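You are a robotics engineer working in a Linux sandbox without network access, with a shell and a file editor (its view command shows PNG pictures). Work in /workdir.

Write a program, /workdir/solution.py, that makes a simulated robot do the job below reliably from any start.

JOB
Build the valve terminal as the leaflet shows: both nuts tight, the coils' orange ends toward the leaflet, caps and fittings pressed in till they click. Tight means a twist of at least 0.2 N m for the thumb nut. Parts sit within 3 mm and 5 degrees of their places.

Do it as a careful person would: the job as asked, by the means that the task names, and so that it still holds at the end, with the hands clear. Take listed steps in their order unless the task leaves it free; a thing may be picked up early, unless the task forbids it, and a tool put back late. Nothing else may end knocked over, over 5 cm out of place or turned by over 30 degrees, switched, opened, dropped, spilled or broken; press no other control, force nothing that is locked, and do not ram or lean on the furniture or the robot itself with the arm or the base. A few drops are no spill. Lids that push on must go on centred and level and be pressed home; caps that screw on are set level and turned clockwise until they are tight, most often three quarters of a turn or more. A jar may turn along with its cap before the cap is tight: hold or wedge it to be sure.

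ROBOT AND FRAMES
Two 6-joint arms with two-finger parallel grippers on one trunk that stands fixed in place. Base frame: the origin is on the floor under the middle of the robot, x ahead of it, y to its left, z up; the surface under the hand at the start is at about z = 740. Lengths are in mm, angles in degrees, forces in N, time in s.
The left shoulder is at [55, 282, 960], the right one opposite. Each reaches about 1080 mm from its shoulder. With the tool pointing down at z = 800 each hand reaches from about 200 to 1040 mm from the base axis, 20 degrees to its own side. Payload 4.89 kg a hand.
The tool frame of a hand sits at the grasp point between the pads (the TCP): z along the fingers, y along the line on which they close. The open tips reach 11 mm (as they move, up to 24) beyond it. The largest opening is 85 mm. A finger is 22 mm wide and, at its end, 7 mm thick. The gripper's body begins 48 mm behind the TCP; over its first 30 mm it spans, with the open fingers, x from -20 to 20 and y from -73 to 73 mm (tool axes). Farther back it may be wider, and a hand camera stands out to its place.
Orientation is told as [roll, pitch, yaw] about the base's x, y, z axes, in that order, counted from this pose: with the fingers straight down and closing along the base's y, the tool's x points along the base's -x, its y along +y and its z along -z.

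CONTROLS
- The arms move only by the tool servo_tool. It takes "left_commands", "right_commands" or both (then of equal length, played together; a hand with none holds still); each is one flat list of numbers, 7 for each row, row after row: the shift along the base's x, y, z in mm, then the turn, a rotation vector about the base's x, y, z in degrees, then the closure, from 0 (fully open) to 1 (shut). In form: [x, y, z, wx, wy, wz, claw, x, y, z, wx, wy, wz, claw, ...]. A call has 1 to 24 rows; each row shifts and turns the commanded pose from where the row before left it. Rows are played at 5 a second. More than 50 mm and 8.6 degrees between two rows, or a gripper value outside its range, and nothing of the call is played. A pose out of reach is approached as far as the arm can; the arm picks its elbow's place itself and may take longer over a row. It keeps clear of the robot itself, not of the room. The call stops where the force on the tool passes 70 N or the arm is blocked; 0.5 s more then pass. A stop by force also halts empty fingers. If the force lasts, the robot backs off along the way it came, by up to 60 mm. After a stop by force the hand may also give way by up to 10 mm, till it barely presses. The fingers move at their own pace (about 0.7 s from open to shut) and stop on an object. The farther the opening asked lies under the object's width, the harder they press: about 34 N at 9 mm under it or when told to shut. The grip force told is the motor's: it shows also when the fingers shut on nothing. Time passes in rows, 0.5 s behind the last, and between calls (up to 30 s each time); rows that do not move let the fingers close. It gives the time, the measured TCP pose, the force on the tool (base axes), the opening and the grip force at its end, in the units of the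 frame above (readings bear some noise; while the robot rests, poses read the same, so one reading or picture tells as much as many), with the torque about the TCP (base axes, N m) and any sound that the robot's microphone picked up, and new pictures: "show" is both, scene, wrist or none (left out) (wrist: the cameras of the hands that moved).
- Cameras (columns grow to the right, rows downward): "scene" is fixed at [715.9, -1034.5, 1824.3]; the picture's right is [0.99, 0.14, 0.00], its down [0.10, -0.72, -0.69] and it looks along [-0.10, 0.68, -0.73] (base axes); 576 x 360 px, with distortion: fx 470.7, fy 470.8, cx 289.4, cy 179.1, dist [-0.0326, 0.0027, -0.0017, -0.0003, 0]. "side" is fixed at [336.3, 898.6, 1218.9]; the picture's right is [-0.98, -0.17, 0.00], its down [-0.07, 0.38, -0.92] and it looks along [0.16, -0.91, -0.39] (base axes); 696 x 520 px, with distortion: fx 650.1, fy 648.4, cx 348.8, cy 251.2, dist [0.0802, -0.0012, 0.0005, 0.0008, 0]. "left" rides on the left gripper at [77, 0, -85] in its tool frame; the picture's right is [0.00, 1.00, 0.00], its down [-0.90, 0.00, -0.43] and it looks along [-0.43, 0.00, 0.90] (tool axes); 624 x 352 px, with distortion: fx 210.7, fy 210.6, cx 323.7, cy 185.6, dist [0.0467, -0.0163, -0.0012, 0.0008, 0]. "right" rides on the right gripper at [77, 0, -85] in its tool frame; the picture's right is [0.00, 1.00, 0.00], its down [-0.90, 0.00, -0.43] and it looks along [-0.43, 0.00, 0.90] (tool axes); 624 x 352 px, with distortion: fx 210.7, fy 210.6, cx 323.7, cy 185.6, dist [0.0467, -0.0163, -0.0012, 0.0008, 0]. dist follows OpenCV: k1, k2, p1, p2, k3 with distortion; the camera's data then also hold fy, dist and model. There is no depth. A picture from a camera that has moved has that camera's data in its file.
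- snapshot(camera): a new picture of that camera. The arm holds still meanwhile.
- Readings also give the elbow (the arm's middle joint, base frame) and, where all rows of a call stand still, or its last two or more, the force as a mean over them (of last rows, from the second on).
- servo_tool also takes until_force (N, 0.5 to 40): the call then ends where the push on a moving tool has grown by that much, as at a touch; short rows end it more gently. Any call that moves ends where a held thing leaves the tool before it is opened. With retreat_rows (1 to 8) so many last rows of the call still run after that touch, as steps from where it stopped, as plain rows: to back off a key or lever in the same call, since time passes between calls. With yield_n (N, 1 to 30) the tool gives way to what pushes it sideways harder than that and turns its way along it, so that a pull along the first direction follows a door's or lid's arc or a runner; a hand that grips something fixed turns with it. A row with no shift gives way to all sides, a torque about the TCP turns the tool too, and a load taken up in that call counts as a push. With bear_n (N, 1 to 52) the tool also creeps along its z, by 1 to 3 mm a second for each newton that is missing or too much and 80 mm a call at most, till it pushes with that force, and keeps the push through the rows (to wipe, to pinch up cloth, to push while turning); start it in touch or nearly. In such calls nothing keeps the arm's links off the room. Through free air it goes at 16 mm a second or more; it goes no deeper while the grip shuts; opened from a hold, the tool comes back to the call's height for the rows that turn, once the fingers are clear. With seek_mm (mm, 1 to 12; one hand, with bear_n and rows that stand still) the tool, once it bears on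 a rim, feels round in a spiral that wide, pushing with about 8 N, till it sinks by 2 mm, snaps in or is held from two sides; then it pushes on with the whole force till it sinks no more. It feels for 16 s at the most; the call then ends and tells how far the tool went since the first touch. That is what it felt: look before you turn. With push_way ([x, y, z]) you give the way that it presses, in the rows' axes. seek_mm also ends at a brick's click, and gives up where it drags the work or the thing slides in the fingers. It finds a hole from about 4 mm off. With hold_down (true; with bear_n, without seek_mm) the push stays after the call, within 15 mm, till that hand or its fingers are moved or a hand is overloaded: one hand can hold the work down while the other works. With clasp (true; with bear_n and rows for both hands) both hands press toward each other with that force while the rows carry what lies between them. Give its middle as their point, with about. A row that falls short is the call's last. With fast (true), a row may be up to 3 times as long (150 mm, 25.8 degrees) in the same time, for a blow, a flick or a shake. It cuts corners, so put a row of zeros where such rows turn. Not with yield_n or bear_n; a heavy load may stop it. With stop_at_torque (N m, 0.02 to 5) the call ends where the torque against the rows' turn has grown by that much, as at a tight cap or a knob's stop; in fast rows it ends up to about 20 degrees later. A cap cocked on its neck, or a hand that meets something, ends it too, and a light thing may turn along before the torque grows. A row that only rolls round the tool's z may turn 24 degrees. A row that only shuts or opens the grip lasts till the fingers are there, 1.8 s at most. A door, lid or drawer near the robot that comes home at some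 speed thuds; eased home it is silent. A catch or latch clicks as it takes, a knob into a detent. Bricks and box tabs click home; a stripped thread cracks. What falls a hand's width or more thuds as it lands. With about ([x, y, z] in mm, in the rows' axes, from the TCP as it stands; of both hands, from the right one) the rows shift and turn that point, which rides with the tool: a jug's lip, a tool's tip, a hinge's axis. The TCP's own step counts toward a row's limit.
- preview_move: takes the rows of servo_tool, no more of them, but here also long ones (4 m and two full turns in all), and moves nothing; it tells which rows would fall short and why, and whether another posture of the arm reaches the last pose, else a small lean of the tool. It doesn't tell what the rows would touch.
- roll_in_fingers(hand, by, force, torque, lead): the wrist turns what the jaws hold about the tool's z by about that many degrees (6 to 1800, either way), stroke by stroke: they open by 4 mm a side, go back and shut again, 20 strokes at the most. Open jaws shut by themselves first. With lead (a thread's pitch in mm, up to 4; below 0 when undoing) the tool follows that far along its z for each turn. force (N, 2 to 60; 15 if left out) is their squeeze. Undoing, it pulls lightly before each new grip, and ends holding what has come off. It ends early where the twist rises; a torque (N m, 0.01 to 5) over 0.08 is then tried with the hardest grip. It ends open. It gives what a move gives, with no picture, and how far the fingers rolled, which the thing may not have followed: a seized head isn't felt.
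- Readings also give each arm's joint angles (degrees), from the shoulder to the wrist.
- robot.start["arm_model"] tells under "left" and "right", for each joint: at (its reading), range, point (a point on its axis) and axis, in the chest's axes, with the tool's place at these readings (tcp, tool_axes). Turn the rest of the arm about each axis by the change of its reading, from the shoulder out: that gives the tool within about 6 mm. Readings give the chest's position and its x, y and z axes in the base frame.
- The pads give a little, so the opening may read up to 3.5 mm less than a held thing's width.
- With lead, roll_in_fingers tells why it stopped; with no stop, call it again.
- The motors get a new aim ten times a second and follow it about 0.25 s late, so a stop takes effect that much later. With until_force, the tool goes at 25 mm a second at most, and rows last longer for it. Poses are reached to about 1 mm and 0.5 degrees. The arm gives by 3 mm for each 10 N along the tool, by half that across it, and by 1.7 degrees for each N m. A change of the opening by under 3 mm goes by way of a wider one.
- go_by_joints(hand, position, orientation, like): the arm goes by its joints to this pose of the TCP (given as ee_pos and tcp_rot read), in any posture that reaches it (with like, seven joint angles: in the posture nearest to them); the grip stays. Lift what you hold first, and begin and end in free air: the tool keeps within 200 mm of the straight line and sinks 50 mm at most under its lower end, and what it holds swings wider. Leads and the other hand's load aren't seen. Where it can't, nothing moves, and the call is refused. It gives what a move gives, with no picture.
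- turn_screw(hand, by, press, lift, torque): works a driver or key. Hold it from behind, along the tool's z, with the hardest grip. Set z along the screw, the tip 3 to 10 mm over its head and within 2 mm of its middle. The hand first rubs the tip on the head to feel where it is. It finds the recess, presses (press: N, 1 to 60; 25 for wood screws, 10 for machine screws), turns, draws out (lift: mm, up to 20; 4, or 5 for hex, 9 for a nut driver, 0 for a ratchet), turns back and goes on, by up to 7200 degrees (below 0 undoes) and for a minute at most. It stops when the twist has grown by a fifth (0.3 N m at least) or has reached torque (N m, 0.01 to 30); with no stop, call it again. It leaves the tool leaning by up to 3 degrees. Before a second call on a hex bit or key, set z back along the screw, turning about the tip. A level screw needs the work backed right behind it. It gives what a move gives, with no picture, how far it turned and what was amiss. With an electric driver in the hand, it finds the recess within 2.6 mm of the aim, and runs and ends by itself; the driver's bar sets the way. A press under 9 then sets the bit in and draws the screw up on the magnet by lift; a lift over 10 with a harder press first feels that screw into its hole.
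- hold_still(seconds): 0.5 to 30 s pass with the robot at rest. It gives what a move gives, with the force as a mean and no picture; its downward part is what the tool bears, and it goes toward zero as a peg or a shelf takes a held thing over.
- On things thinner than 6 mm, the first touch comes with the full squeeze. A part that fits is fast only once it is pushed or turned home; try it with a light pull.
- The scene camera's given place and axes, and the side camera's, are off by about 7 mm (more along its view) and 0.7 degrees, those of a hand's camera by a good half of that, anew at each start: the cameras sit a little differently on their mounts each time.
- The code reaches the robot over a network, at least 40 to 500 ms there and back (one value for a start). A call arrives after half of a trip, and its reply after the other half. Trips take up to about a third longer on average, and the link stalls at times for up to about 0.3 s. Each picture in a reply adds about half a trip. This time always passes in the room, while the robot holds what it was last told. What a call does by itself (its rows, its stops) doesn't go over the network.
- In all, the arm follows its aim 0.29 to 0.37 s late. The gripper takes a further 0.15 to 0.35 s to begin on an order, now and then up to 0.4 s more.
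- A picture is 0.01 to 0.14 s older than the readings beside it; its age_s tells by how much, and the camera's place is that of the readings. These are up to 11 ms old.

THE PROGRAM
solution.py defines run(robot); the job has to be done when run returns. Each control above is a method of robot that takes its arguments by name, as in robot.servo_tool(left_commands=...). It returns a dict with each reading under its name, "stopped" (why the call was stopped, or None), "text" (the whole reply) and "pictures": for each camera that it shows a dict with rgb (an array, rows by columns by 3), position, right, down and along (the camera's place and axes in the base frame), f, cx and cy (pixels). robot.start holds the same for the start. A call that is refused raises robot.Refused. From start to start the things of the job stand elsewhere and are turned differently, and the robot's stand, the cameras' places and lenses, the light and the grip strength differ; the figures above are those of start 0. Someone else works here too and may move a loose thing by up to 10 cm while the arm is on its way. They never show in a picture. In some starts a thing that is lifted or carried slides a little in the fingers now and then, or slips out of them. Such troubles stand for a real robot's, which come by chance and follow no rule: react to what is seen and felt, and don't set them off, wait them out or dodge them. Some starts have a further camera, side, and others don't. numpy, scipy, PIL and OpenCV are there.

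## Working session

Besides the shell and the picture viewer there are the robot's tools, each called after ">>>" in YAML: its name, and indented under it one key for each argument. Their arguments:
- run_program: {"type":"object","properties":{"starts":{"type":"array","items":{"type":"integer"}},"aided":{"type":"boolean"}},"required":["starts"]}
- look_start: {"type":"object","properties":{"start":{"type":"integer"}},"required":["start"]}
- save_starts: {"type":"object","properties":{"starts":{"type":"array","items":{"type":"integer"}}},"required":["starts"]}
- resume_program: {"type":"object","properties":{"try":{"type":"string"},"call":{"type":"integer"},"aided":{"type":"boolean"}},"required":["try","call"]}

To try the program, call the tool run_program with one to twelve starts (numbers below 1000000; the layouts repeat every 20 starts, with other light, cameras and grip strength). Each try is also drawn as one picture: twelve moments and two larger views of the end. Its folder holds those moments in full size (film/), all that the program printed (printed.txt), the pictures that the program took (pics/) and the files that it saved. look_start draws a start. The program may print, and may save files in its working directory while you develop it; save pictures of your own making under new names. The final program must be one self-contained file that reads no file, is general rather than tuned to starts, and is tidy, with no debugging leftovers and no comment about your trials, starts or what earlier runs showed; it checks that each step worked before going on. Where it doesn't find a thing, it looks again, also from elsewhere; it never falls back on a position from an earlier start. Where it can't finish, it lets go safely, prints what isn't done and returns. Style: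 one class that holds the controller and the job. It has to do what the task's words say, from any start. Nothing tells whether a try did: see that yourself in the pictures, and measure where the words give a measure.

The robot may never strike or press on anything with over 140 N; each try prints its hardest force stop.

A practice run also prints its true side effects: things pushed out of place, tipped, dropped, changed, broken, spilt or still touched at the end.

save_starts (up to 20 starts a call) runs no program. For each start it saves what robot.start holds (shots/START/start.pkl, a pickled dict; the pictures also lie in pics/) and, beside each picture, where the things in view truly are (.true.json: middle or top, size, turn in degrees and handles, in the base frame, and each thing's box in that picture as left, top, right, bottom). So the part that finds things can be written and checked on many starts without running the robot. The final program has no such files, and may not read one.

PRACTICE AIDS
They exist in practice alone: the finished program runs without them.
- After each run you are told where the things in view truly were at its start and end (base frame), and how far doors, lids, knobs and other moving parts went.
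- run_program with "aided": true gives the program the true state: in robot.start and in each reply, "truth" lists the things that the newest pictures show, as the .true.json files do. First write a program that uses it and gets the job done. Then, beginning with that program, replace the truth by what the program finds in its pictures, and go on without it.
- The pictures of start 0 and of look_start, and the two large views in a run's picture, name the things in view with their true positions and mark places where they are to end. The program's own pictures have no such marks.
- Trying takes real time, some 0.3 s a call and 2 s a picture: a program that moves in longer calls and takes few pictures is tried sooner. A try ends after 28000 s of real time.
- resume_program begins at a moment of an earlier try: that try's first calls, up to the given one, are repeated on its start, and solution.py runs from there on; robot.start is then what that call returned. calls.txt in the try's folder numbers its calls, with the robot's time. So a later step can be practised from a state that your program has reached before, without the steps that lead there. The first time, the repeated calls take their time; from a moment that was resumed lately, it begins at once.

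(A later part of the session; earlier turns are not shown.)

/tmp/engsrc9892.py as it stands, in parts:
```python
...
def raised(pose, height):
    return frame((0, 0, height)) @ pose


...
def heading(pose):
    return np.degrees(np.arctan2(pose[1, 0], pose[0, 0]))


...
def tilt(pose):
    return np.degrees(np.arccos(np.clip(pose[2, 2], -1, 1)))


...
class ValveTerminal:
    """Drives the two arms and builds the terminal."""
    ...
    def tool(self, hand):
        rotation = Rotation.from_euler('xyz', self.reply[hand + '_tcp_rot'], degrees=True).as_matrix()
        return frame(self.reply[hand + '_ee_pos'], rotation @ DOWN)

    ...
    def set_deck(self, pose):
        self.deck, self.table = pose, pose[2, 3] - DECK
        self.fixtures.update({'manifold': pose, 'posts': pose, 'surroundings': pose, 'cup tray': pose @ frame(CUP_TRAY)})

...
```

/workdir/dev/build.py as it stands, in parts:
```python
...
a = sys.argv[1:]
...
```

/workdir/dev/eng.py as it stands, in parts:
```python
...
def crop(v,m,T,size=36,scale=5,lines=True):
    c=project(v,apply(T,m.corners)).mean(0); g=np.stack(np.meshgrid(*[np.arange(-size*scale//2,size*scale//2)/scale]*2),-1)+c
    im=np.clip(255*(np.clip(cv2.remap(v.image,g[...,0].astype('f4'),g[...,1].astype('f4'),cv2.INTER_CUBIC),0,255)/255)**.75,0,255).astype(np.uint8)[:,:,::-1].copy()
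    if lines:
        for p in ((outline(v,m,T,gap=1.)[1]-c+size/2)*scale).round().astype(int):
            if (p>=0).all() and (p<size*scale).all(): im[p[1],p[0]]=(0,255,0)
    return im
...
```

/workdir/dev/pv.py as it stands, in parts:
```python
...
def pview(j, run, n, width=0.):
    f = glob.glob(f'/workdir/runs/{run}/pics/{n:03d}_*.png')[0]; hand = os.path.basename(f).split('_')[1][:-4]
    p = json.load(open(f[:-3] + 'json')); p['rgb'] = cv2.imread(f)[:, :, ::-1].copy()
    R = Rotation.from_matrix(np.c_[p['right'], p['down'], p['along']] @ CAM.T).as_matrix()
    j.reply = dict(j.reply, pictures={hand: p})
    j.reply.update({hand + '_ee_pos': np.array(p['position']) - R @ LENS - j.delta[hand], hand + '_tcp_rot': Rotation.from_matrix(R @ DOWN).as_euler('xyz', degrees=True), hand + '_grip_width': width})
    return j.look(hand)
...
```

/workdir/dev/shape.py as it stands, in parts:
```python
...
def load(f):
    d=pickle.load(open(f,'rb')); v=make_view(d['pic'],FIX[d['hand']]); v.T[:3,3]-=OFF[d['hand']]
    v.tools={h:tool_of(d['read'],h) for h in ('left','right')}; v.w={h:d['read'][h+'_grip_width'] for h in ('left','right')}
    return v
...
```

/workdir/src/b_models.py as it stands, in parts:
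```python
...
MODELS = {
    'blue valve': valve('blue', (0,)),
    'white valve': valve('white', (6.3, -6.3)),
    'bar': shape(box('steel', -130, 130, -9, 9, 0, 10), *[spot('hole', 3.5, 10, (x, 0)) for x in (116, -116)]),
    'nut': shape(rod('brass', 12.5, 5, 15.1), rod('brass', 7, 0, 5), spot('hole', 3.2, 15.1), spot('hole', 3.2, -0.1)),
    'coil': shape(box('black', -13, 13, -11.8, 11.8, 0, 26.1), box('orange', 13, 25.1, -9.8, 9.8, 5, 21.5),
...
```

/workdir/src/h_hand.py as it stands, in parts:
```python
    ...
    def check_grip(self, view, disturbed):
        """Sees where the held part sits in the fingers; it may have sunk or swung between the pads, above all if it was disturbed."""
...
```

```bash
cd /workdir; cat runs/026_start206/log.txt | cut -c1-220 | head -150
```

```text
    #1 292s r servo 6  [561.2, -51.7, 922.8] [-12.0, -10.6, 48.4] F [-0.2, 0.0, -1.0] w 0.0 
    #2 294s l servo 2  [430.3, 559.6, 1000.4] [0.1, -0.2, 0.3] F [-0.5, 0.5, 1.0] w 7.9 ['heard: thud']
    #3 297s r servo 10 {'show': 'wrist'} [617.7, -9.6, 890.5] [0.0, 0.1, -0.2] F [0.2, -0.5, 0.0] w 0.0 ['heard: thud, thud']
    #4 301s r servo 15 {'show': 'wrist'} [594.2, -29.8, 890.7] [0.1, -0.2, -100.1] F [0.0, 0.4, 0.6] w 0.0 
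    #5 305s r servo 15 {'show': 'wrist'} [616.7, -110.2, 890.1] [0.1, -0.1, -0.2] F [0.1, -0.6, -0.2] w 0.0 
    #6 309s r servo 15 {'show': 'wrist'} [595.2, -129.9, 890.4] [0.0, 0.2, -99.9] F [-0.8, -0.1, -0.3] w 0.0 
[6 17] inspect blue valve 3 [ 0.66  0.71 -0.37  0.22]
[6 17] inspect white valve 4 [ 0.11  0.09 -0.41 -1.23]
[6 17] inspect white valve 3 [ 0.48  0.62 -0.13 -1.34]
[6 17] PRINT Trouble: the white valve is no longer on its seat.
    #7 312s r servo 6  [595.2, -129.9, 930.3] [0.0, 0.2, -99.9] F [-0.1, 0.1, 0.1] w 0.0 
    #8 316s r servo 15 {'show': 'wrist'} [617.4, -10.1, 890.1] [-0.3, 0.1, 0.0] F [0.6, -0.2, -0.9] w 0.0 
    #9 320s r servo 15 {'show': 'wrist'} [593.5, -30.1, 890.1] [0.1, -0.2, -100.0] F [-0.2, -0.7, -1.0] w 0.0 
    #10 324s r servo 15 {'show': 'wrist'} [617.0, -110.9, 890.4] [0.1, -0.1, -0.1] F [0.2, 0.4, 0.5] w 0.0 
    #11 328s r servo 15 {'show': 'wrist'} [594.6, -128.5, 890.4] [0.0, 0.2, -99.7] F [-0.3, -0.6, -0.3] w 0.0 
[11 33] inspect blue valve 3 [ 0.66  0.7  -0.18  0.24]
[11 33] inspect white valve 3 [ 0.46  0.58  0.07 -1.28]
    #12 333s r servo 15 {'show': 'wrist'} [604.6, -35.0, 888.9] [-0.4, -0.1, 0.0] F [0.0, -0.2, -0.1] w 0.0 
    #13 337s r servo 15 {'show': 'wrist'} [597.1, -27.2, 890.4] [0.1, 0.0, 99.9] F [-0.2, -0.4, -0.2] w 0.0 
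    #14 342s r servo 24  [596.6, -41.1, 890.0] [-0.1, 0.0, -92.0] F [-0.5, -1.0, -0.3] w 0.0 
    #15 344s r servo 3 {'show': 'wrist'} [597.0, -42.4, 890.0] [-0.1, 0.0, -100.2] F [0.0, -0.4, -0.1] w 0.0 
    #16 348s r servo 18 {'show': 'wrist'} [654.3, -59.8, 875.8] [0.4, 21.9, 0.0] F [-0.7, -0.3, -0.3] w 0.0 
    #17 352s r servo 13 {'show': 'wrist'} [632.0, -70.5, 884.7] [-15.0, 2.6, -80.4] F [-0.1, -0.8, 0.2] w 0.0 
    #18 355s r servo 10 {'show': 'wrist'} [591.2, -68.8, 888.8] [-0.3, -0.1, -124.9] F [-0.1, 0.2, 0.4] w 0.0 
    #19 360s r servo 24  [562.7, -55.0, 884.1] [-11.5, -10.5, 48.0] F [-0.8, 0.4, -0.2] w 0.0 
    #20 363s r servo 8 {'show': 'wrist'} [555.5, -50.7, 882.7] [-19.8, -0.1, 90.0] F [0.2, 0.6, 0.3] w 0.0 
    #21 367s r servo 16 {'show': 'wrist'} [733.8, -179.7, 914.7] [0.1, 0.1, 0.1] F [-0.3, 0.1, 0.5] w 0.0 
    #22 370s r servo 9 {'show': 'wrist'} [880.6, -350.1, 932.7] [0.1, -11.9, 0.2] F [0.0, 0.7, -0.2] w 0.0 
    #23 372s r servo 5 {'show': 'wrist'} [881.4, -469.9, 932.2] [0.0, -12.0, -0.3] F [0.5, -0.6, 0.9] w 0.0 
    #24 374s r servo 7 {'show': 'wrist'} [684.4, -449.8, 914.2] [-0.3, -0.1, 0.1] F [-0.6, 0.8, -1.4] w 0.0 
    #25 376s r servo 7 {'show': 'wrist'} [500.4, -430.9, 913.4] [0.0, 0.1, 0.1] F [0.3, -0.1, 0.8] w 0.0 
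    #26 379s r servo 8 {'show': 'wrist'} [500.6, -184.1, 914.8] [0.0, 0.1, 0.1] F [-0.1, 0.2, 0.3] w 0.0 
    #27 382s r servo 10  [429.0, -561.0, 1000.7] [0.2, -0.1, -0.3] F [0.4, 0.1, 0.2] w 0.0 
    #28 386s l servo 17 {'show': 'wrist'} [653.7, -61.0, 875.7] [0.3, 22.1, 0.0] F [0.7, -0.3, -0.6] w 0.0 
    #29 389s l servo 13 {'show': 'wrist'} [631.9, -49.7, 884.6] [14.5, 2.5, 79.8] F [0.2, 0.8, 0.1] w 0.0 
    #30 392s l servo 10 {'show': 'wrist'} [592.2, -51.4, 889.1] [0.3, 0.2, 125.1] F [0.0, 0.7, -0.5] w 0.0 
    #31 398s l servo 24  [563.4, -65.6, 881.6] [11.5, -10.7, -48.1] F [0.6, 0.2, -1.1] w 0.0 
    #32 400s l servo 8 {'show': 'wrist'} [556.5, -69.1, 879.6] [19.6, 0.0, -89.7] F [0.3, -0.3, -0.5] w 0.0 
    #33 404s l servo 16 {'show': 'wrist'} [733.5, 59.9, 915.6] [0.0, -0.1, -0.3] F [-0.2, -0.8, -0.1] w 0.0 
    #34 407s l servo 9 {'show': 'wrist'} [880.8, 230.3, 931.7] [0.1, -12.0, 0.0] F [0.3, -0.1, 1.2] w 0.0 
    #35 409s l servo 5 {'show': 'wrist'} [881.1, 349.7, 931.5] [0.1, -12.0, 0.0] F [-0.8, 1.3, 0.2] w 0.0 
    #36 411s l servo 7 {'show': 'wrist'} [684.4, 329.4, 914.6] [-0.1, -0.2, 0.0] F [-1.3, 0.0, 0.9] w 0.0 
    #37 414s l servo 7 {'show': 'wrist'} [500.9, 310.5, 914.6] [0.1, 0.3, 0.1] F [0.3, 0.0, 0.5] w 0.0 
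    #38 416s l servo 8 {'show': 'wrist'} [499.3, 64.3, 914.7] [-0.1, 0.1, 0.1] F [0.8, -0.6, 0.1] w 0.0 
    #39 450s l servo 13  [428.0, 560.3, 999.2] [0.0, -0.2, 0.1] F [-0.2, -0.1, 0.8] w 0.0 
    #40 454s r servo 15 {'show': 'wrist'} [598.8, -48.8, 888.4] [-0.1, -0.3, 0.2] F [0.1, -0.4, 1.0] w 0.0 
    #41 458s r servo 15 {'show': 'wrist'} [588.9, -42.9, 890.7] [-0.1, 0.0, 100.1] F [0.0, -0.8, -0.4] w 0.0 
    #42 463s r servo 24  [589.2, -54.4, 890.5] [0.2, 0.2, -84.7] F [0.4, 0.7, -0.7] w 0.0 
    #43 465s r servo 4 {'show': 'wrist'} [588.9, -55.5, 890.3] [0.1, 0.2, -100.3] F [-0.4, -1.6, 0.2] w 0.0 
    #44 499s r servo 18 {'show': 'wrist'} [641.9, -88.5, 876.0] [0.0, 22.1, 0.0] F [0.1, -0.6, -0.3] w 0.0 
    #45 503s r servo 13 {'show': 'wrist'} [619.0, -100.1, 885.4] [-14.7, 2.6, -80.2] F [0.2, -1.1, 0.8] w 0.0 
    #46 506s r servo 10 {'show': 'wrist'} [579.2, -98.2, 889.5] [0.0, -0.1, -124.9] F [0.3, -0.6, 0.3] w 0.0 
    #47 511s r servo 24  [550.3, -81.7, 882.3] [-11.9, -11.0, 47.9] F [0.1, -0.8, 0.2] w 0.0 
    #48 514s r servo 8 {'show': 'wrist'} [542.9, -77.3, 880.2] [-20.2, 0.0, 89.8] F [0.1, 0.0, -0.2] w 0.0 
    #49 518s r servo 16 {'show': 'wrist'} [722.7, -208.7, 914.1] [0.2, 0.0, 0.2] F [0.3, 0.6, 0.1] w 0.0 
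    #50 520s r servo 9 {'show': 'wrist'} [867.3, -379.2, 932.2] [-0.1, -12.2, 0.0] F [-1.3, 0.8, 0.2] w 0.0 
    #51 522s r servo 5 {'show': 'wrist'} [867.9, -500.7, 931.7] [-0.1, -12.2, 0.0] F [0.0, -0.9, 0.5] w 0.0 
    #52 525s r servo 7 {'show': 'wrist'} [671.1, -479.7, 915.4] [0.0, 0.1, 0.0] F [-0.2, -0.4, 0.7] w 0.0 
    #53 527s r servo 7 {'show': 'wrist'} [486.1, -457.6, 912.3] [0.0, 0.1, -0.1] F [0.2, 0.1, 0.7] w 0.0 
    #54 530s r servo 8 {'show': 'wrist'} [487.3, -214.9, 915.7] [0.0, 0.1, -0.1] F [-0.2, -0.2, -0.4] w 0.0 
    #55 533s r servo 9  [427.8, -560.8, 1000.8] [0.1, 0.1, 0.0] F [0.3, -0.3, -0.2] w 0.0 
    #56 537s l servo 17 {'show': 'wrist'} [607.1, -61.3, 875.8] [0.0, 22.3, 0.0] F [0.5, 0.3, 0.0] w 0.0 
    #57 540s l servo 13 {'show': 'wrist'} [581.4, -52.4, 885.2] [14.7, 2.7, 80.1] F [0.3, 0.0, 1.1] w 0.0 
    #58 543s l servo 10 {'show': 'wrist'} [541.0, -53.6, 888.7] [-0.1, 0.0, 125.0] F [-0.4, 0.4, 0.3] w 0.0 
    #59 549s l servo 24  [512.1, -67.3, 884.6] [12.1, -11.1, -48.3] F [-0.5, 0.6, 0.7] w 0.0 
    #60 551s l servo 8 {'show': 'wrist'} [504.5, -71.7, 883.4] [20.1, -0.4, -90.1] F [0.1, -0.5, 0.9] w 0.0 
    #61 556s l servo 16 {'show': 'wrist'} [684.9, 59.5, 913.5] [0.0, 0.3, 0.0] F [-0.6, -0.1, -0.9] w 0.0 
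    #62 558s l servo 9 {'show': 'wrist'} [831.1, 227.8, 932.5] [0.0, -12.0, -0.1] F [0.0, 0.0, 0.2] w 0.0 
    #63 560s l servo 5 {'show': 'wrist'} [831.0, 347.6, 932.9] [0.0, -12.0, -0.1] F [0.2, -0.6, 0.1] w 0.0 
    #64 563s l servo 7 {'show': 'wrist'} [636.2, 327.5, 913.2] [0.1, -0.1, 0.2] F [-0.1, 1.3, -0.4] w 0.0 
    #65 565s l servo 7 {'show': 'wrist'} [448.7, 307.8, 913.9] [0.1, -0.1, 0.2] F [0.4, 0.2, 0.1] w 0.0 
    #66 567s l servo 8 {'show': 'wrist'} [449.8, 62.6, 915.6] [-0.3, 0.2, -0.2] F [-0.1, -0.1, 0.6] w 0.0 
    #67 601s l servo 13  [429.5, 561.0, 999.8] [-0.1, 0.1, 0.2] F [0.4, -0.2, -0.9] w 0.0 
    #68 604s r servo 15 {'show': 'wrist'} [599.1, -49.0, 888.1] [0.3, -0.3, 0.0] F [-0.2, -0.1, -0.2] w 0.0 
    #69 608s r servo 15 {'show': 'wrist'} [588.3, -43.3, 890.9] [-0.1, 0.3, 99.9] F [0.3, 0.3, -0.5] w 0.0 
    #70 614s r servo 24  [588.9, -55.0, 890.6] [-0.3, -0.4, -84.6] F [0.3, 1.0, 0.1] w 0.0 
    #71 616s r servo 4 {'show': 'wrist'} [588.4, -55.4, 890.7] [-0.3, -0.4, -99.9] F [0.2, 1.1, -0.7] w 0.0 
    #72 620s r servo 15 {'show': 'wrist'} [690.3, -17.8, 889.3] [0.5, 0.3, -0.2] F [-0.3, -0.1, -0.1] w 0.0 
    #73 624s r servo 15 {'show': 'wrist'} [680.8, -10.2, 889.1] [-0.2, -0.3, 100.1] F [0.8, -1.1, 0.0] w 0.0 
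    #74 630s r servo 24  [681.4, -24.4, 889.7] [0.1, 0.1, -84.7] F [-0.7, -0.3, 0.5] w 0.0 
    #75 631s r servo 4 {'show': 'wrist'} [680.7, -25.4, 889.3] [0.1, 0.1, -99.9] F [-0.5, -0.1, 0.7] w 0.0 
    #76 665s r servo 18 {'show': 'wrist'} [713.7, -100.8, 876.4] [-0.2, 22.2, -0.1] F [0.1, -0.6, -0.1] w 0.0 
    #77 669s r servo 13 {'show': 'wrist'} [693.2, -111.0, 884.6] [-14.8, 2.6, -80.4] F [-0.8, -0.5, -0.6] w 0.0 
    #78 672s r servo 10 {'show': 'wrist'} [650.3, -109.0, 889.2] [0.1, -0.3, -125.1] F [0.7, -0.1, 0.2] w 0.0 
    #79 678s r servo 24  [622.3, -91.4, 881.6] [-12.2, -10.6, 48.2] F [-0.1, 0.2, 0.3] w 0.0 
    #80 680s r servo 8 {'show': 'wrist'} [614.6, -87.5, 880.0] [-20.2, 0.0, 90.0] F [0.0, 0.6, 0.6] w 0.0 
    #81 684s r servo 18 {'show': 'wrist'} [795.2, -220.2, 913.4] [-0.1, 0.0, 0.0] F [-0.3, 0.0, 1.0] w 0.0 
    #82 688s r servo 13 {'show': 'wrist'} [940.5, -390.5, 931.6] [0.3, -12.0, 0.1] F [-0.2, 0.0, -0.1] w 0.0 
    #83 690s r servo 5 {'show': 'wrist'} [941.4, -510.7, 932.8] [0.1, -12.0, 0.0] F [-0.5, 1.0, -0.1] w 0.0 
    #84 693s r servo 9 {'show': 'wrist'} [744.6, -489.4, 915.7] [-0.3, -0.1, 0.1] F [-0.6, 0.1, 0.0] w 0.0 
    #85 695s r servo 7 {'show': 'wrist'} [560.7, -469.1, 912.4] [-0.1, 0.1, -0.4] F [-0.2, 0.9, 0.4] w 0.0 
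    #86 698s r servo 8 {'show': 'wrist'} [560.3, -225.9, 915.3] [0.0, 0.2, 0.1] F [1.1, 0.8, -0.4] w 0.0 
    #87 701s r servo 10  [430.3, -559.9, 998.7] [0.3, 0.0, 0.1] F [-0.2, 0.6, -0.3] w 0.0 
    #88 705s l servo 17 {'show': 'wrist'} [584.4, -83.3, 876.3] [-0.1, 21.9, 0.0] F [-0.4, -0.2, 0.6] w 0.0 
    #89 709s l servo 13 {'show': 'wrist'} [561.4, -71.9, 883.6] [14.8, 2.7, 80.4] F [0.0, -1.0, 0.3] w 0.0 
    #90 712s l servo 10 {'show': 'wrist'} [521.5, -74.4, 888.4] [0.0, 0.0, 124.8] F [0.0, -0.2, -0.9] w 0.0 
    #91 717s l servo 24  [492.7, -89.2, 884.0] [12.0, -11.0, -48.2] F [-0.3, -0.5, 0.2] w 0.0 
    #92 720s l servo 8 {'show': 'wrist'} [485.7, -92.6, 883.3] [19.8, 0.0, -90.0] F [-0.6, -0.4, -0.8] w 0.0 
    #93 724s l servo 16 {'show': 'wrist'} [665.1, 38.0, 913.4] [0.2, -0.2, 0.1] F [-0.1, 0.8, 0.4] w 0.0 
    #94 726s l servo 9 {'show': 'wrist'} [811.3, 206.6, 931.8] [-0.1, -11.8, 0.0] F [-0.3, 0.0, 0.2] w 0.0 
    #95 728s l servo 5 {'show': 'wrist'} [809.8, 325.8, 932.6] [0.0, -11.9, 0.0] F [-0.5, 0.9, 0.1] w 0.0 
    #96 731s l servo 8 {'show': 'wrist'} [614.0, 307.8, 913.7] [0.0, -0.1, -0.1] F [-0.1, -0.4, -0.1] w 0.0 
    #97 733s l servo 7 {'show': 'wrist'} [430.9, 288.7, 914.6] [0.1, -0.1, -0.1] F [-1.0, -0.5, -0.1] w 0.0 
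    #98 736s l servo 8 {'show': 'wrist'} [428.9, 41.6, 913.5] [0.1, 0.0, 0.4] F [-0.1, -0.2, 0.1] w 0.0 
    #99 770s l servo 13  [429.7, 560.9, 1000.8] [-0.1, -0.1, -0.1] F [-0.3, 0.7, 0.5] w 0.0 
    #100 773s r servo 15 {'show': 'wrist'} [598.0, -49.0, 890.7] [-0.1, -0.2, 0.1] F [0.4, -0.4, 1.1] w 0.0 
    #101 777s r servo 15 {'show': 'wrist'} [588.4, -43.8, 888.7] [-0.2, 0.0, 99.8] F [0.2, 0.2, -0.6] w 0.0 
    #102 783s r servo 24  [588.8, -55.9, 888.8] [0.2, 0.0, -91.8] F [0.1, -0.4, -0.3] w 0.0 
    #103 784s r servo 3 {'show': 'wrist'} [588.7, -55.8, 888.8] [0.2, 0.0, -99.8] F [-1.0, -0.5, -0.3] w 0.0 
[103 936] survey [597.67 -60.07 764.3 ] whi 0.58(590,-37,774 t56) blu MISSING bar 0.94 nut 0.82 nut 0.79 coi 0.83 coi 0.81 coi 0.73 coi 0.63 cap 0.90 cap 0.86 cap 0.85 cap 0.77 sil 0.68 sil 0.65 gau 0.67 gre 0.74
[103 939] plan white valve None
    #104 818s r servo 14  [430.7, -560.4, 1000.9] [0.2, 0.1, -0.1] F [0.3, -0.2, 0.3] w 0.0 
    #105 822s l servo 16 {'show': 'wrist'} [592.4, -34.4, 871.7] [-33.7, -0.3, -2.3] F [0.1, 0.6, -0.3] w 34.0 
[105 967] confirm white valve 0.52 0.51 [-0.4  0.4  0.1]
    #106 824s l servo 8 {'until_force': 5} [589.4, -33.0, 841.1] [-33.2, -0.4, -2.3] F [-0.8, 0.0, -0.2] w 34.0 
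    #107 826s l servo 2  [590.6, -33.5, 840.1] [-33.0, 0.0, -2.3] F [-0.7, -0.8, -0.3] w 34.0 
    #108 828s l servo 9 {'until_force': 5} [590.6, -33.5, 806.6] [-32.8, -0.5, -2.0] F [0.2, 0.0, 0.0] w 34.0 
    #109 830s l servo 1  [590.7, -33.4, 806.8] [-32.8, -0.5, -1.9] F [0.2, -0.4, 1.7] w 27.9 
[109 971] gripped white valve 27.9 28.1
[109 971] ease [-5.2  3.   0. ]
    #110 832s l servo 7 {'until_force': 20} [585.2, -30.3, 829.7] [-32.8, -0.5, -1.9] F [-0.4, -0.4, -1.7] w 27.9 
    #111 835s l servo 12 {'show': 'wrist'} [448.4, -10.6, 798.3] [0.0, 0.2, -29.9] F [-0.1, 0.3, 0.8] w 0.0 ['stopped in row 12 (left hand): the held thing left the tool; the commanded pose is now the measured one']
[111 976] PRINT Trouble: the white valve slipped out of the fingers.
    #112 837s l servo 6  [448.3, -10.6, 838.2] [0.0, 0.2, -29.9] F [0.8, 0.2, 0.1] w 0.0 
    #113 839s l servo 6 {'show': 'wrist'} [616.4, -10.3, 890.7] [0.0, 0.3, -0.1] F [0.5, -0.3, -0.5] w 0.0 
    #114 843s l servo 15 {'show': 'wrist'} [595.3, 9.1, 890.9] [0.1, -0.4, 100.0] F [0.0, 0.4, 0.2] w 0.0 
    #115 847s l servo 15 {'show': 'wrist'} [617.4, -110.2, 890.8] [0.1, 0.0, -0.1] F [0.3, -0.5, 0.2] w 0.0 
    #116 851s l servo 15 {'show': 'wrist'} [594.6, -91.1, 890.6] [-0.1, 0.3, 100.2] F [0.4, -0.5, -0.3] w 0.0 
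[116 987] inspect blue valve 3 [ 0.6   0.61 -0.49  0.13]
[116 987] inspect white valve 4 [ 0.55  0.64 -0.58 -1.37]
    #117 856s l servo 17  [428.8, 559.9, 1000.8] [0.0, 0.0, 0.0] F [-0.1, 0.5, 0.5] w 0.0 
    #118 860s r servo 15 {'show': 'wrist'} [596.6, -49.2, 888.8] [0.1, 0.1, -0.1] F [-0.3, -0.2, 0.9] w 0.0 
    #119 864s r servo 15 {'show': 'wrist'} [589.2, -42.0, 889.7] [-0.1, -0.2, 100.2] F [0.2, -0.1, -0.6] w 0.0 
    #120 869s r servo 24  [589.3, -55.7, 890.1] [0.0, 0.0, -84.7] F [-0.8, -0.5, -0.7] w 0.0 
    #121 871s r servo 4 {'show': 'wrist'} [589.7, -56.8, 890.8] [0.0, 0.0, -100.1] F [-0.2, -0.1, 0.4] w 0.0 
    #122 875s r servo 18 {'show': 'wrist'} [653.2, -60.7, 875.8] [0.2, 22.0, 0.0] F [-0.9, 0.3, 0.2] w 0.0 
    #123 879s r servo 13 {'show': 'wrist'} [632.5, -69.8, 885.0] [-14.8, 2.6, -80.2] F [-0.5, -0.4, -0.3] w 0.0 
    #124 882s r servo 10 {'show': 'wrist'} [591.6, -69.6, 888.2] [-0.1, 0.0, -125.0] F [-0.6, -0.2, -0.2] w 0.0 
    #125 888s r servo 24  [562.2, -52.9, 884.0] [-12.0, -11.1, 48.1] F [-0.1, 0.5, -0.8] w 0.0 
    #126 890s r servo 8 {'show': 'wrist'} [555.9, -48.0, 882.6] [-20.0, 0.0, 89.8] F [0.4, -0.2, 0.0] w 0.0 
    #127 894s r servo 16 {'show': 'wrist'} [735.8, -179.7, 914.2] [-0.3, 0.0, 0.1] F [0.1, -0.7, 0.6] w 0.0 
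    #128 897s r servo 9 {'show': 'wrist'} [879.8, -349.9, 932.6] [0.2, -11.9, 0.2] F [-0.1, -0.8, 0.3] w 0.0 
    #129 899s r servo 5 {'show': 'wrist'} [880.2, -471.2, 932.0] [0.2, -12.0, -0.3] F [-0.7, -0.4, 0.7] w 0.0 
    #130 901s r servo 7 {'show': 'wrist'} [685.3, -449.2, 915.1] [-0.3, -0.2, -0.1] F [0.5, -0.2, -0.8] w 0.0 
    #131 903s r servo 7 {'show': 'wrist'} [500.2, -430.3, 914.1] [-0.1, 0.0, 0.4] F [0.0, -0.5, 0.5] w 0.0 
    #132 906s r servo 8 {'show': 'wrist'} [499.6, -184.8, 913.9] [0.0, 0.1, -0.1] F [-0.3, -0.8, -0.3] w 0.0 
    #133 909s r servo 10  [430.5, -561.3, 999.3] [0.1, 0.0, -0.1] F [-0.1, 0.1, 0.4] w 0.0 
    #134 913s l servo 17 {'show': 'wrist'} [653.9, -58.9, 874.3] [0.0, 22.1, -0.1] F [0.3, -0.3, 0.4] w 0.0 
    #135 917s l servo 13 {'show': 'wrist'} [632.8, -49.4, 885.4] [14.8, 2.5, 80.5] F [0.4, -0.3, -0.2] w 0.0 
    #136 920s l servo 10 {'show': 'wrist'} [590.4, -50.6, 889.6] [0.0, -0.2, 124.7] F [0.9, 0.2, 0.0] w 0.0 
```

View /workdir/runs/026_start206/film.png

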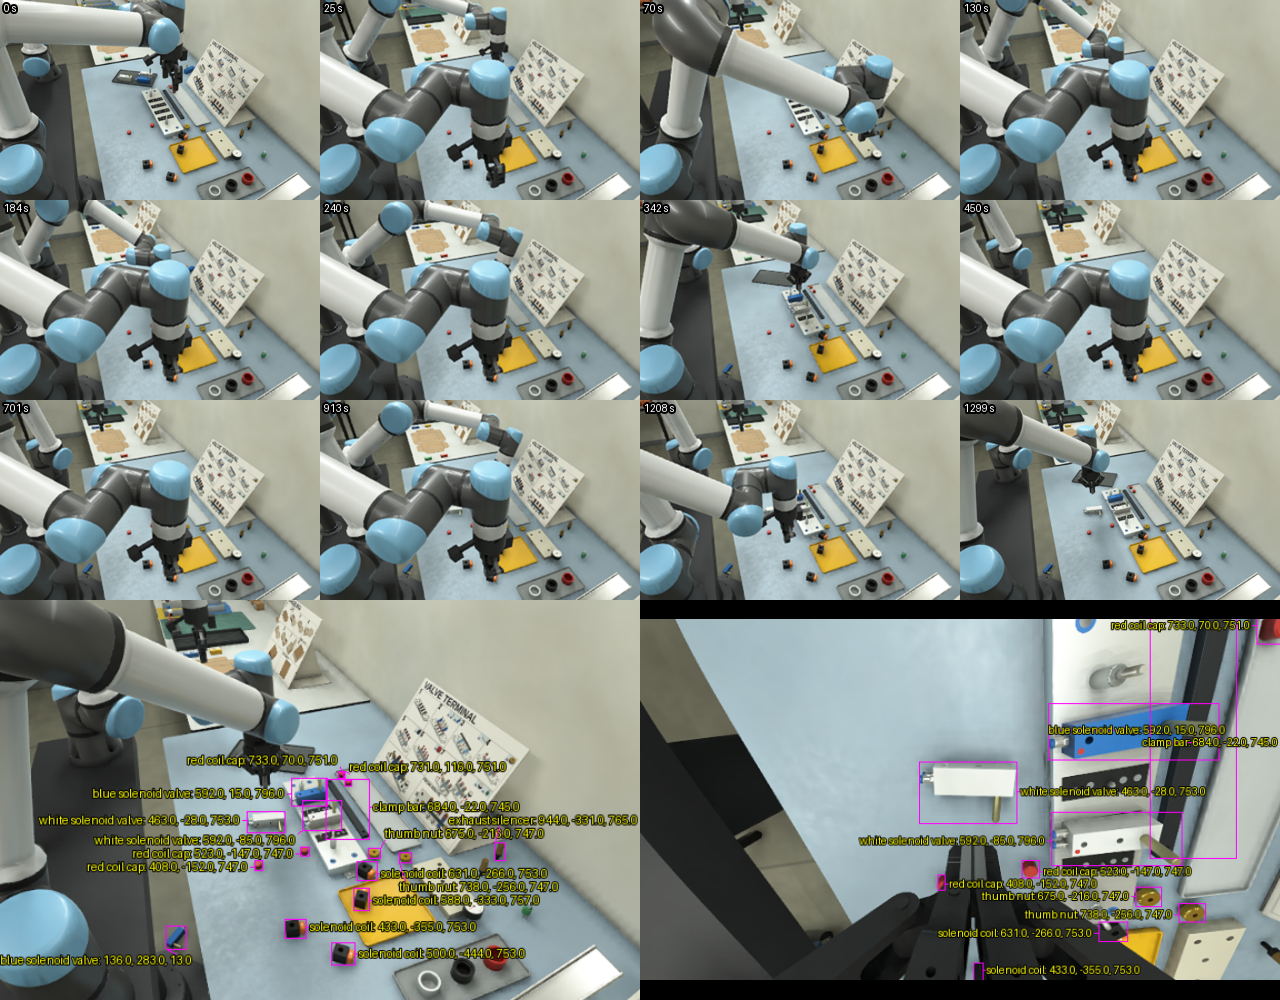

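```bash
cd /workdir && grep -v "#" runs/026_start206/log.txt | cut -c1-260 | tail -14; tail -12 runs/026_start206/log.txt | cut -c1-200; cat runs/024_start206/pics/096_left.json; echo; sed -n 60,84p runs/024_start206/calls.txt | tr '\n' ';'; ls runs/026_start206/pics | head -8; ls runs/ | tail -4
```

```text
[6 17] inspect white valve 3 [ 0.48  0.62 -0.13 -1.34]
[6 17] PRINT Trouble: the white valve is no longer on its seat.
[11 33] inspect blue valve 3 [ 0.66  0.7  -0.18  0.24]
[11 33] inspect white valve 3 [ 0.46  0.58  0.07 -1.28]
[103 936] survey [597.67 -60.07 764.3 ] whi 0.58(590,-37,774 t56) blu MISSING bar 0.94 nut 0.82 nut 0.79 coi 0.83 coi 0.81 coi 0.73 coi 0.63 cap 0.90 cap 0.86 cap 0.85 cap 0.77 sil 0.68 sil 0.65 gau 0.67 gre 0.74
[103 939] plan white valve None
[105 967] confirm white valve 0.52 0.51 [-0.4  0.4  0.1]
[109 971] gripped white valve 27.9 28.1
[109 971] ease [-5.2  3.   0. ]
[111 976] PRINT Trouble: the white valve slipped out of the fingers.
[116 987] inspect blue valve 3 [ 0.6   0.61 -0.49  0.13]
[116 987] inspect white valve 4 [ 0.55  0.64 -0.58 -1.37]
[205 1876] survey [597.67 -60.07 764.3 ] whi 0.74(474,2,753 t90) blu MISSING bar 0.91 nut 0.84 nut 0.70 coi 0.87 coi 0.87 coi 0.70 coi 0.64 cap 0.88 cap 0.85 cap 0.83 cap 0.78 sil 0.77 sil 0.66 gau 0.67 gre 0.78
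[205 1876] PRINT DEV STOP
    #196 1241s l servo 13 {'show': 'wrist'} [949.7, 296.3, 931.9] [-0.1, -11.9, 0.3] F [0.0, 0.4, 0.4] w 0.0 
    #197 1243s l servo 5 {'show': 'wrist'} [950.8, 416.8, 931.8] [0.3, -12.1, -0.2] F [1.0, -0.4, 0.2] w 0.0 
    #198 1246s l servo 9 {'show': 'wrist'} [754.4, 397.8, 914.6] [-0.1, 0.2, 0.3] F [-0.1, 0.0, -1.7] w 0.0 
    #199 1248s l servo 7 {'show': 'wrist'} [569.4, 376.4, 914.3] [0.0, -0.1, -0.2] F [0.7, 0.6, -0.3] w 0.0 
    #200 1251s l servo 8 {'show': 'wrist'} [568.1, 133.9, 913.6] [0.0, -0.1, -0.2] F [-0.2, -0.7, 0.2] w 0.0 
    #201 1284s l servo 12  [429.4, 559.8, 1001.1] [-0.1, -0.1, 0.3] F [0.3, 0.1, -0.1] w 0.0 
    #202 1288s r servo 15 {'show': 'wrist'} [480.1, -11.6, 889.7] [0.0, -0.4, 0.0] F [-0.2, 0.5, 0.0] w 0.0 
    #203 1292s r servo 15 {'show': 'wrist'} [470.7, -4.2, 889.9] [0.1, 0.1, 99.9] F [-0.4, -0.2, 0.9] w 0.0 
    #204 1297s r servo 24  [470.4, -18.9, 889.9] [0.0, 0.1, -84.7] F [-0.5, -0.3, -0.8] w 0.0 
    #205 1299s r servo 4 {'show': 'wrist'} [469.8, -19.8, 890.0] [0.0, 0.1, -99.8] F [1.3, 0.0, 0.1] w 0.0 
[205 1876] survey [597.67 -60.07 764.3 ] whi 0.74(474,2,753 t90) blu MISSING bar 0.91 nut 0.84 nut 0.70 coi 0.87 coi 0.87 coi 0.70 coi 0.64 cap 0.88 cap 0.85 cap 0.83 cap 0.78 sil 0.77 sil 0.66 gau 0.
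[205 1876] PRINT DEV STOP
{"position": [673.5, -133.3, 909.1], "right": [0.0019, -1.0, 0.0007], "down": [-0.9037, -0.0014, 0.428], "along": [-0.428, -0.0015, -0.9037], "f": 210.7, "cx": 323.7, "cy": 185.6, "fy": 210.6, "dist": [0.0467, -0.0163, -0.0012, 0.0008, 0], "model": "radial", "age_s": 0.031}
60 179.2 s servo_tool;61 184.2 s servo_tool;62 185.6 s servo_tool;63 186.7 s servo_tool;64 189.0 s servo_tool;65 190.7 s servo_tool;66 192.0 s servo_tool;67 193.7 s servo_tool;68 199.0 s servo_tool;69 202.4 s servo_tool;70 203.9 s servo_tool;71 205.4 s servo_tool;72 207.3 s servo_tool;73 213.0 s servo_tool;74 216.3 s servo_tool;75 217.8 s servo_tool;76 223.6 s servo_tool;77 225.7 s servo_tool;78 228.7 s servo_tool;79 234.5 s servo_tool;80 235.8 s servo_tool;81 240.1 s servo_tool;82 243.7 s servo_tool;83 246.6 s servo_tool;84 252.4 s servo_tool;127_right.json
127_right.png
128_right.json
128_right.png
130_right.json
130_right.png
131_right.json
131_right.png
024_start215
024_start216
024_start219
026_start206
```

```bash
cd /workdir; python3 dev/build.py dev job=024_start206 seated=3 held=3 until=0 limit=300
```

```text
1867 lines
```

>>> resume_program:
  try: "024_start206"
  call: 76

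```text
start 206: the program ran to its end; ended at 279 s after 17 calls; force stops 0; side effects: none; picture: runs/027_start206/film.png
truly, at the start (base frame, mm): blue solenoid valve middle [929.0, 257.0, 772.0], turned 110.0 degrees; solenoid coil middle [433.0, -355.0, 753.0], turned -102.0 degrees; white solenoid valve middle [497.0, 304.0, 776.0], turned -123.0 degrees; solenoid coil middle [631.0, -266.0, 753.0], turned -149.0 degrees; white solenoid valve middle [631.0, 296.0, 776.0], turned -123.0 degrees; solenoid coil middle [500.0, -444.0, 753.0], turned -130.0 degrees; blue solenoid valve middle [595.0, 240.0, 776.0], turned -123.0 degrees; solenoid coil middle [588.0, -333.0, 757.0], turned -40.0 degrees; clamp bar middle [684.0, -22.0, 745.0], turned -90.0 degrees; red coil cap middle [731.0, 116.0, 751.0], turned 52.0 degrees; red coil cap middle [523.0, -147.0, 747.0], turned 165.0 degrees; red coil cap middle [733.0, 70.0, 751.0], turned 52.0 degrees; red coil cap middle [408.0, -152.0, 747.0], turned -50.0 degrees; thumb nut middle [675.0, -216.0, 747.0], turned 91.0 degrees; thumb nut middle [738.0, -256.0, 747.0], turned 79.0 degrees; exhaust silencer middle [944.0, -331.0, 765.0], turned 134.0 degrees
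truly, at the end (base frame, mm): blue solenoid valve middle [431.0, 34.0, 753.0], turned 15.0 degrees; solenoid coil middle [433.0, -355.0, 753.0], turned -102.0 degrees; white solenoid valve middle [584.0, -64.0, 793.0], turned -92.0 degrees; solenoid coil middle [631.0, -266.0, 753.0], turned -149.0 degrees; white solenoid valve middle [592.0, -85.0, 796.0], turned -92.0 degrees; solenoid coil middle [500.0, -444.0, 753.0], turned -130.0 degrees; blue solenoid valve middle [592.0, 15.0, 796.0], turned -90.0 degrees; solenoid coil middle [588.0, -333.0, 757.0], turned -40.0 degrees; clamp bar middle [684.0, -22.0, 745.0], turned -90.0 degrees; red coil cap middle [731.0, 116.0, 751.0], turned 52.0 degrees; red coil cap middle [523.0, -147.0, 747.0], turned 165.0 degrees; red coil cap middle [733.0, 70.0, 751.0], turned 52.0 degrees; red coil cap middle [408.0, -152.0, 747.0], turned -50.0 degrees; thumb nut middle [675.0, -216.0, 747.0], turned 91.0 degrees; thumb nut middle [738.0, -256.0, 747.0], turned 79.0 degrees; exhaust silencer middle [944.0, -331.0, 765.0], turned 134.0 degrees
Trouble: the white valve is no longer on its seat.
DEV STOP
```

```bash
cd /workdir; cat runs/027_start206/log.txt | cut -c1-220
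```

```text
    #1 226s l servo 6  [746.9, 255.3, 928.8] [0.2, 0.1, 0.0] F [0.6, 0.3, -2.4] w 8.5 
    #2 227s l servo 4  [747.1, 254.6, 960.0] [0.2, 0.1, 0.0] F [-0.2, 0.2, -0.7] w 8.5 
    #3 228s r servo 2  [429.9, -559.9, 999.9] [0.0, 0.0, -0.1] F [0.7, -0.7, 0.2] w 0.2 
    #4 232s l servo 15  [447.9, -9.8, 958.1] [-0.1, 0.1, -29.9] F [-0.4, 0.6, -1.2] w 8.5 
    #5 238s l servo 24 {'until_force': 3} [447.2, -9.9, 865.2] [-0.1, 0.1, -29.9] F [0.7, 0.7, -0.1] w 8.5 
    #6 242s l servo 24 {'until_force': 3} [447.9, -9.6, 800.9] [-0.1, 0.1, -29.9] F [0.8, 0.0, -1.8] w 8.5 ["stopped in row 19 (left hand): the force on the tool changed by as much as was asked; the commanded pose now li
    #7 244s l servo 1  [447.8, -9.6, 801.0] [-0.1, 0.1, -29.9] F [-0.5, 0.7, -0.9] w 33.9 
    #8 246s l servo 7  [447.6, -9.6, 880.3] [-0.1, 0.1, -29.9] F [-0.3, -0.3, -0.6] w 33.9 
    #9 248s l servo 6 {'show': 'wrist'} [618.1, -9.2, 889.9] [-0.1, -0.2, -0.2] F [-0.3, 0.0, 0.4] w 0.0 
    #10 252s l servo 15 {'show': 'wrist'} [593.8, 8.3, 890.6] [0.1, 0.0, 100.2] F [-0.2, -0.3, -1.0] w 0.0 
    #11 256s l servo 15 {'show': 'wrist'} [617.3, -110.1, 890.1] [0.2, 0.0, -0.1] F [0.0, 1.0, -0.1] w 0.0 
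    #12 260s l servo 15 {'show': 'wrist'} [593.8, -90.8, 891.0] [-0.2, -0.2, 99.8] F [-0.2, 0.2, -0.1] w 0.0 
[12 24] inspect blue valve 3 [0.52 0.63 0.11 0.12]
[12 25] inspect white valve 3 [ 0.13  0.12 -1.52 -1.14]
[12 25] inspect white valve 4 [ 0.51  0.58 -0.27 -1.34]
[12 25] PRINT Trouble: the white valve is no longer on its seat.
    #13 263s l servo 6  [594.1, -90.7, 930.7] [-0.2, -0.2, 99.7] F [0.2, 0.5, -0.5] w 0.0 
    #14 267s l servo 15 {'show': 'wrist'} [617.0, -10.5, 890.5] [-0.1, 0.2, 0.2] F [0.1, 0.2, 0.5] w 0.0 
    #15 271s l servo 15 {'show': 'wrist'} [593.8, 9.7, 889.8] [0.0, 0.2, 100.2] F [0.0, 0.3, -0.1] w 0.0 
    #16 275s l servo 15 {'show': 'wrist'} [616.8, -110.1, 891.2] [0.2, -0.2, 0.0] F [-0.2, -0.7, 0.0] w 0.0 
    #17 279s l servo 15 {'show': 'wrist'} [595.5, -90.6, 890.6] [-0.3, 0.0, 99.7] F [0.3, -0.8, 0.4] w 0.0 
[17 36] inspect blue valve 3 [ 0.54  0.67 -0.35  0.22]
[17 37] inspect white valve 4 [ 0.52  0.6  -0.21 -1.37]
[17 37] PRINT DEV STOP
```

```bash
cd /workdir && python3 dev/build.py && awk 'length>140{print FILENAME": "FNR}' solution.py; python3 -m pyflakes solution.py 2>&1 | head; grep -n "note\|OPTS\|STATE\|open(" solution.py | head; python3 - <<'E'
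import ast,re
s=open('/workdir/solution.py').read(); t=ast.parse(s)
names=[n.name for n in ast.walk(t) if isinstance(n,ast.FunctionDef)]+[x.id for n in t.body if isinstance(n,ast.Assign) for tg in n.targets for x in ast.walk(tg) if isinstance(x,ast.Name)]
print([n for n in names if len(re.findall(r'\b'+n+r'\b',s))<2])
import builtins
defined=set(names)|set(dir(builtins))|{a.asname or a.name for n in t.body if isinstance(n,(ast.Import,ast.ImportFrom)) for a in n.names}|{'ValveTerminal','Trouble'}
for f in ast.walk(t):
    if isinstance(f,ast.FunctionDef):
        loc={x.id for x in ast.walk(f) if isinstance(x,ast.Name) and isinstance(x.ctx,ast.Store)}|{a.arg for x in ast.walk(f) if isinstance(x,ast.arguments) for a in x.args+x.kwonlyargs+[y for y in (x.vararg,x.kwarg) if y]}|{x.name for x in ast.walk(f) if isinstance(x,ast.ExceptHandler)}
        use={x.id for x in ast.walk(f) if isinstance(x,ast.Name) and isinstance(x.ctx,ast.Load)}
        if use-loc-defined: print(f.name,'undefined',use-loc-defined)
        if loc-use-{'_','self',None}: print(f.name,'unused',loc-use-{'_','self',None})
meth={n.name for n in ast.walk(t) if isinstance(n,ast.FunctionDef)}|{'Trouble'}
attrs={x.attr for x in ast.walk(t) if isinstance(x,ast.Attribute) and isinstance(x.value,ast.Name) and x.value.id=='self' and isinstance(x.ctx,ast.Store)}
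print({x.attr for x in ast.walk(t) if isinstance(x,ast.Attribute) and isinstance(x.value,ast.Name) and x.value.id=='self'}-meth-attrs)
E
rm -rf src_v8; cp -r src src_v8; cp solution.py tmp/solution_v8_clean.py
```

```text
1750 lines
python3.13: No module named pyflakes
['__init__']
worth undefined {'others', 'place', 'around'}
set()
```

```bash
cd /workdir && cat > dev/t32.py <<'E'
exec(open('/workdir/dev/pv.py').read())
run='024_start204'
S=pickle.load(open(f'/workdir/tmp/job_{run}.pkl','rb'))
st = pickle.load(open(f'/workdir/shots/204/start.pkl', 'rb')); j = ValveTerminal(NS(start=st))
j.mount,j.balance,j.fixtures,j.parts,j.delta=S.mount,S.balance,S.fixtures,S.parts,S.delta; j.set_deck(j.fixtures['manifold']); j.calibrated=True; j.busy='right'
j.note=print
v=pview(j,run,179,8.5); part=j.parts[3]
pose=raised(j.deck@part.seat,18)
j.load=NS(hand='right',part=part,grip=inv(v.tool)@pose,width=8.5)
try: j.check_grip(v,False)
except j.Trouble as t: print(t); sys.exit()
p=v.tool@j.load.grip; print(heading(p),tilt(p),p[:3,3]-pose[:3,3])
cv2.imwrite('tmp/a.png',crop(v,MODELS[part.kind],p,200,4))
E
OMP_NUM_THREADS=1 python3 dev/t32.py
```

```text
in hand blue valve 0.23 0.23 0.1 [0.1 0.  0. ] 0.0
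the blue valve has shifted in the fingers
```

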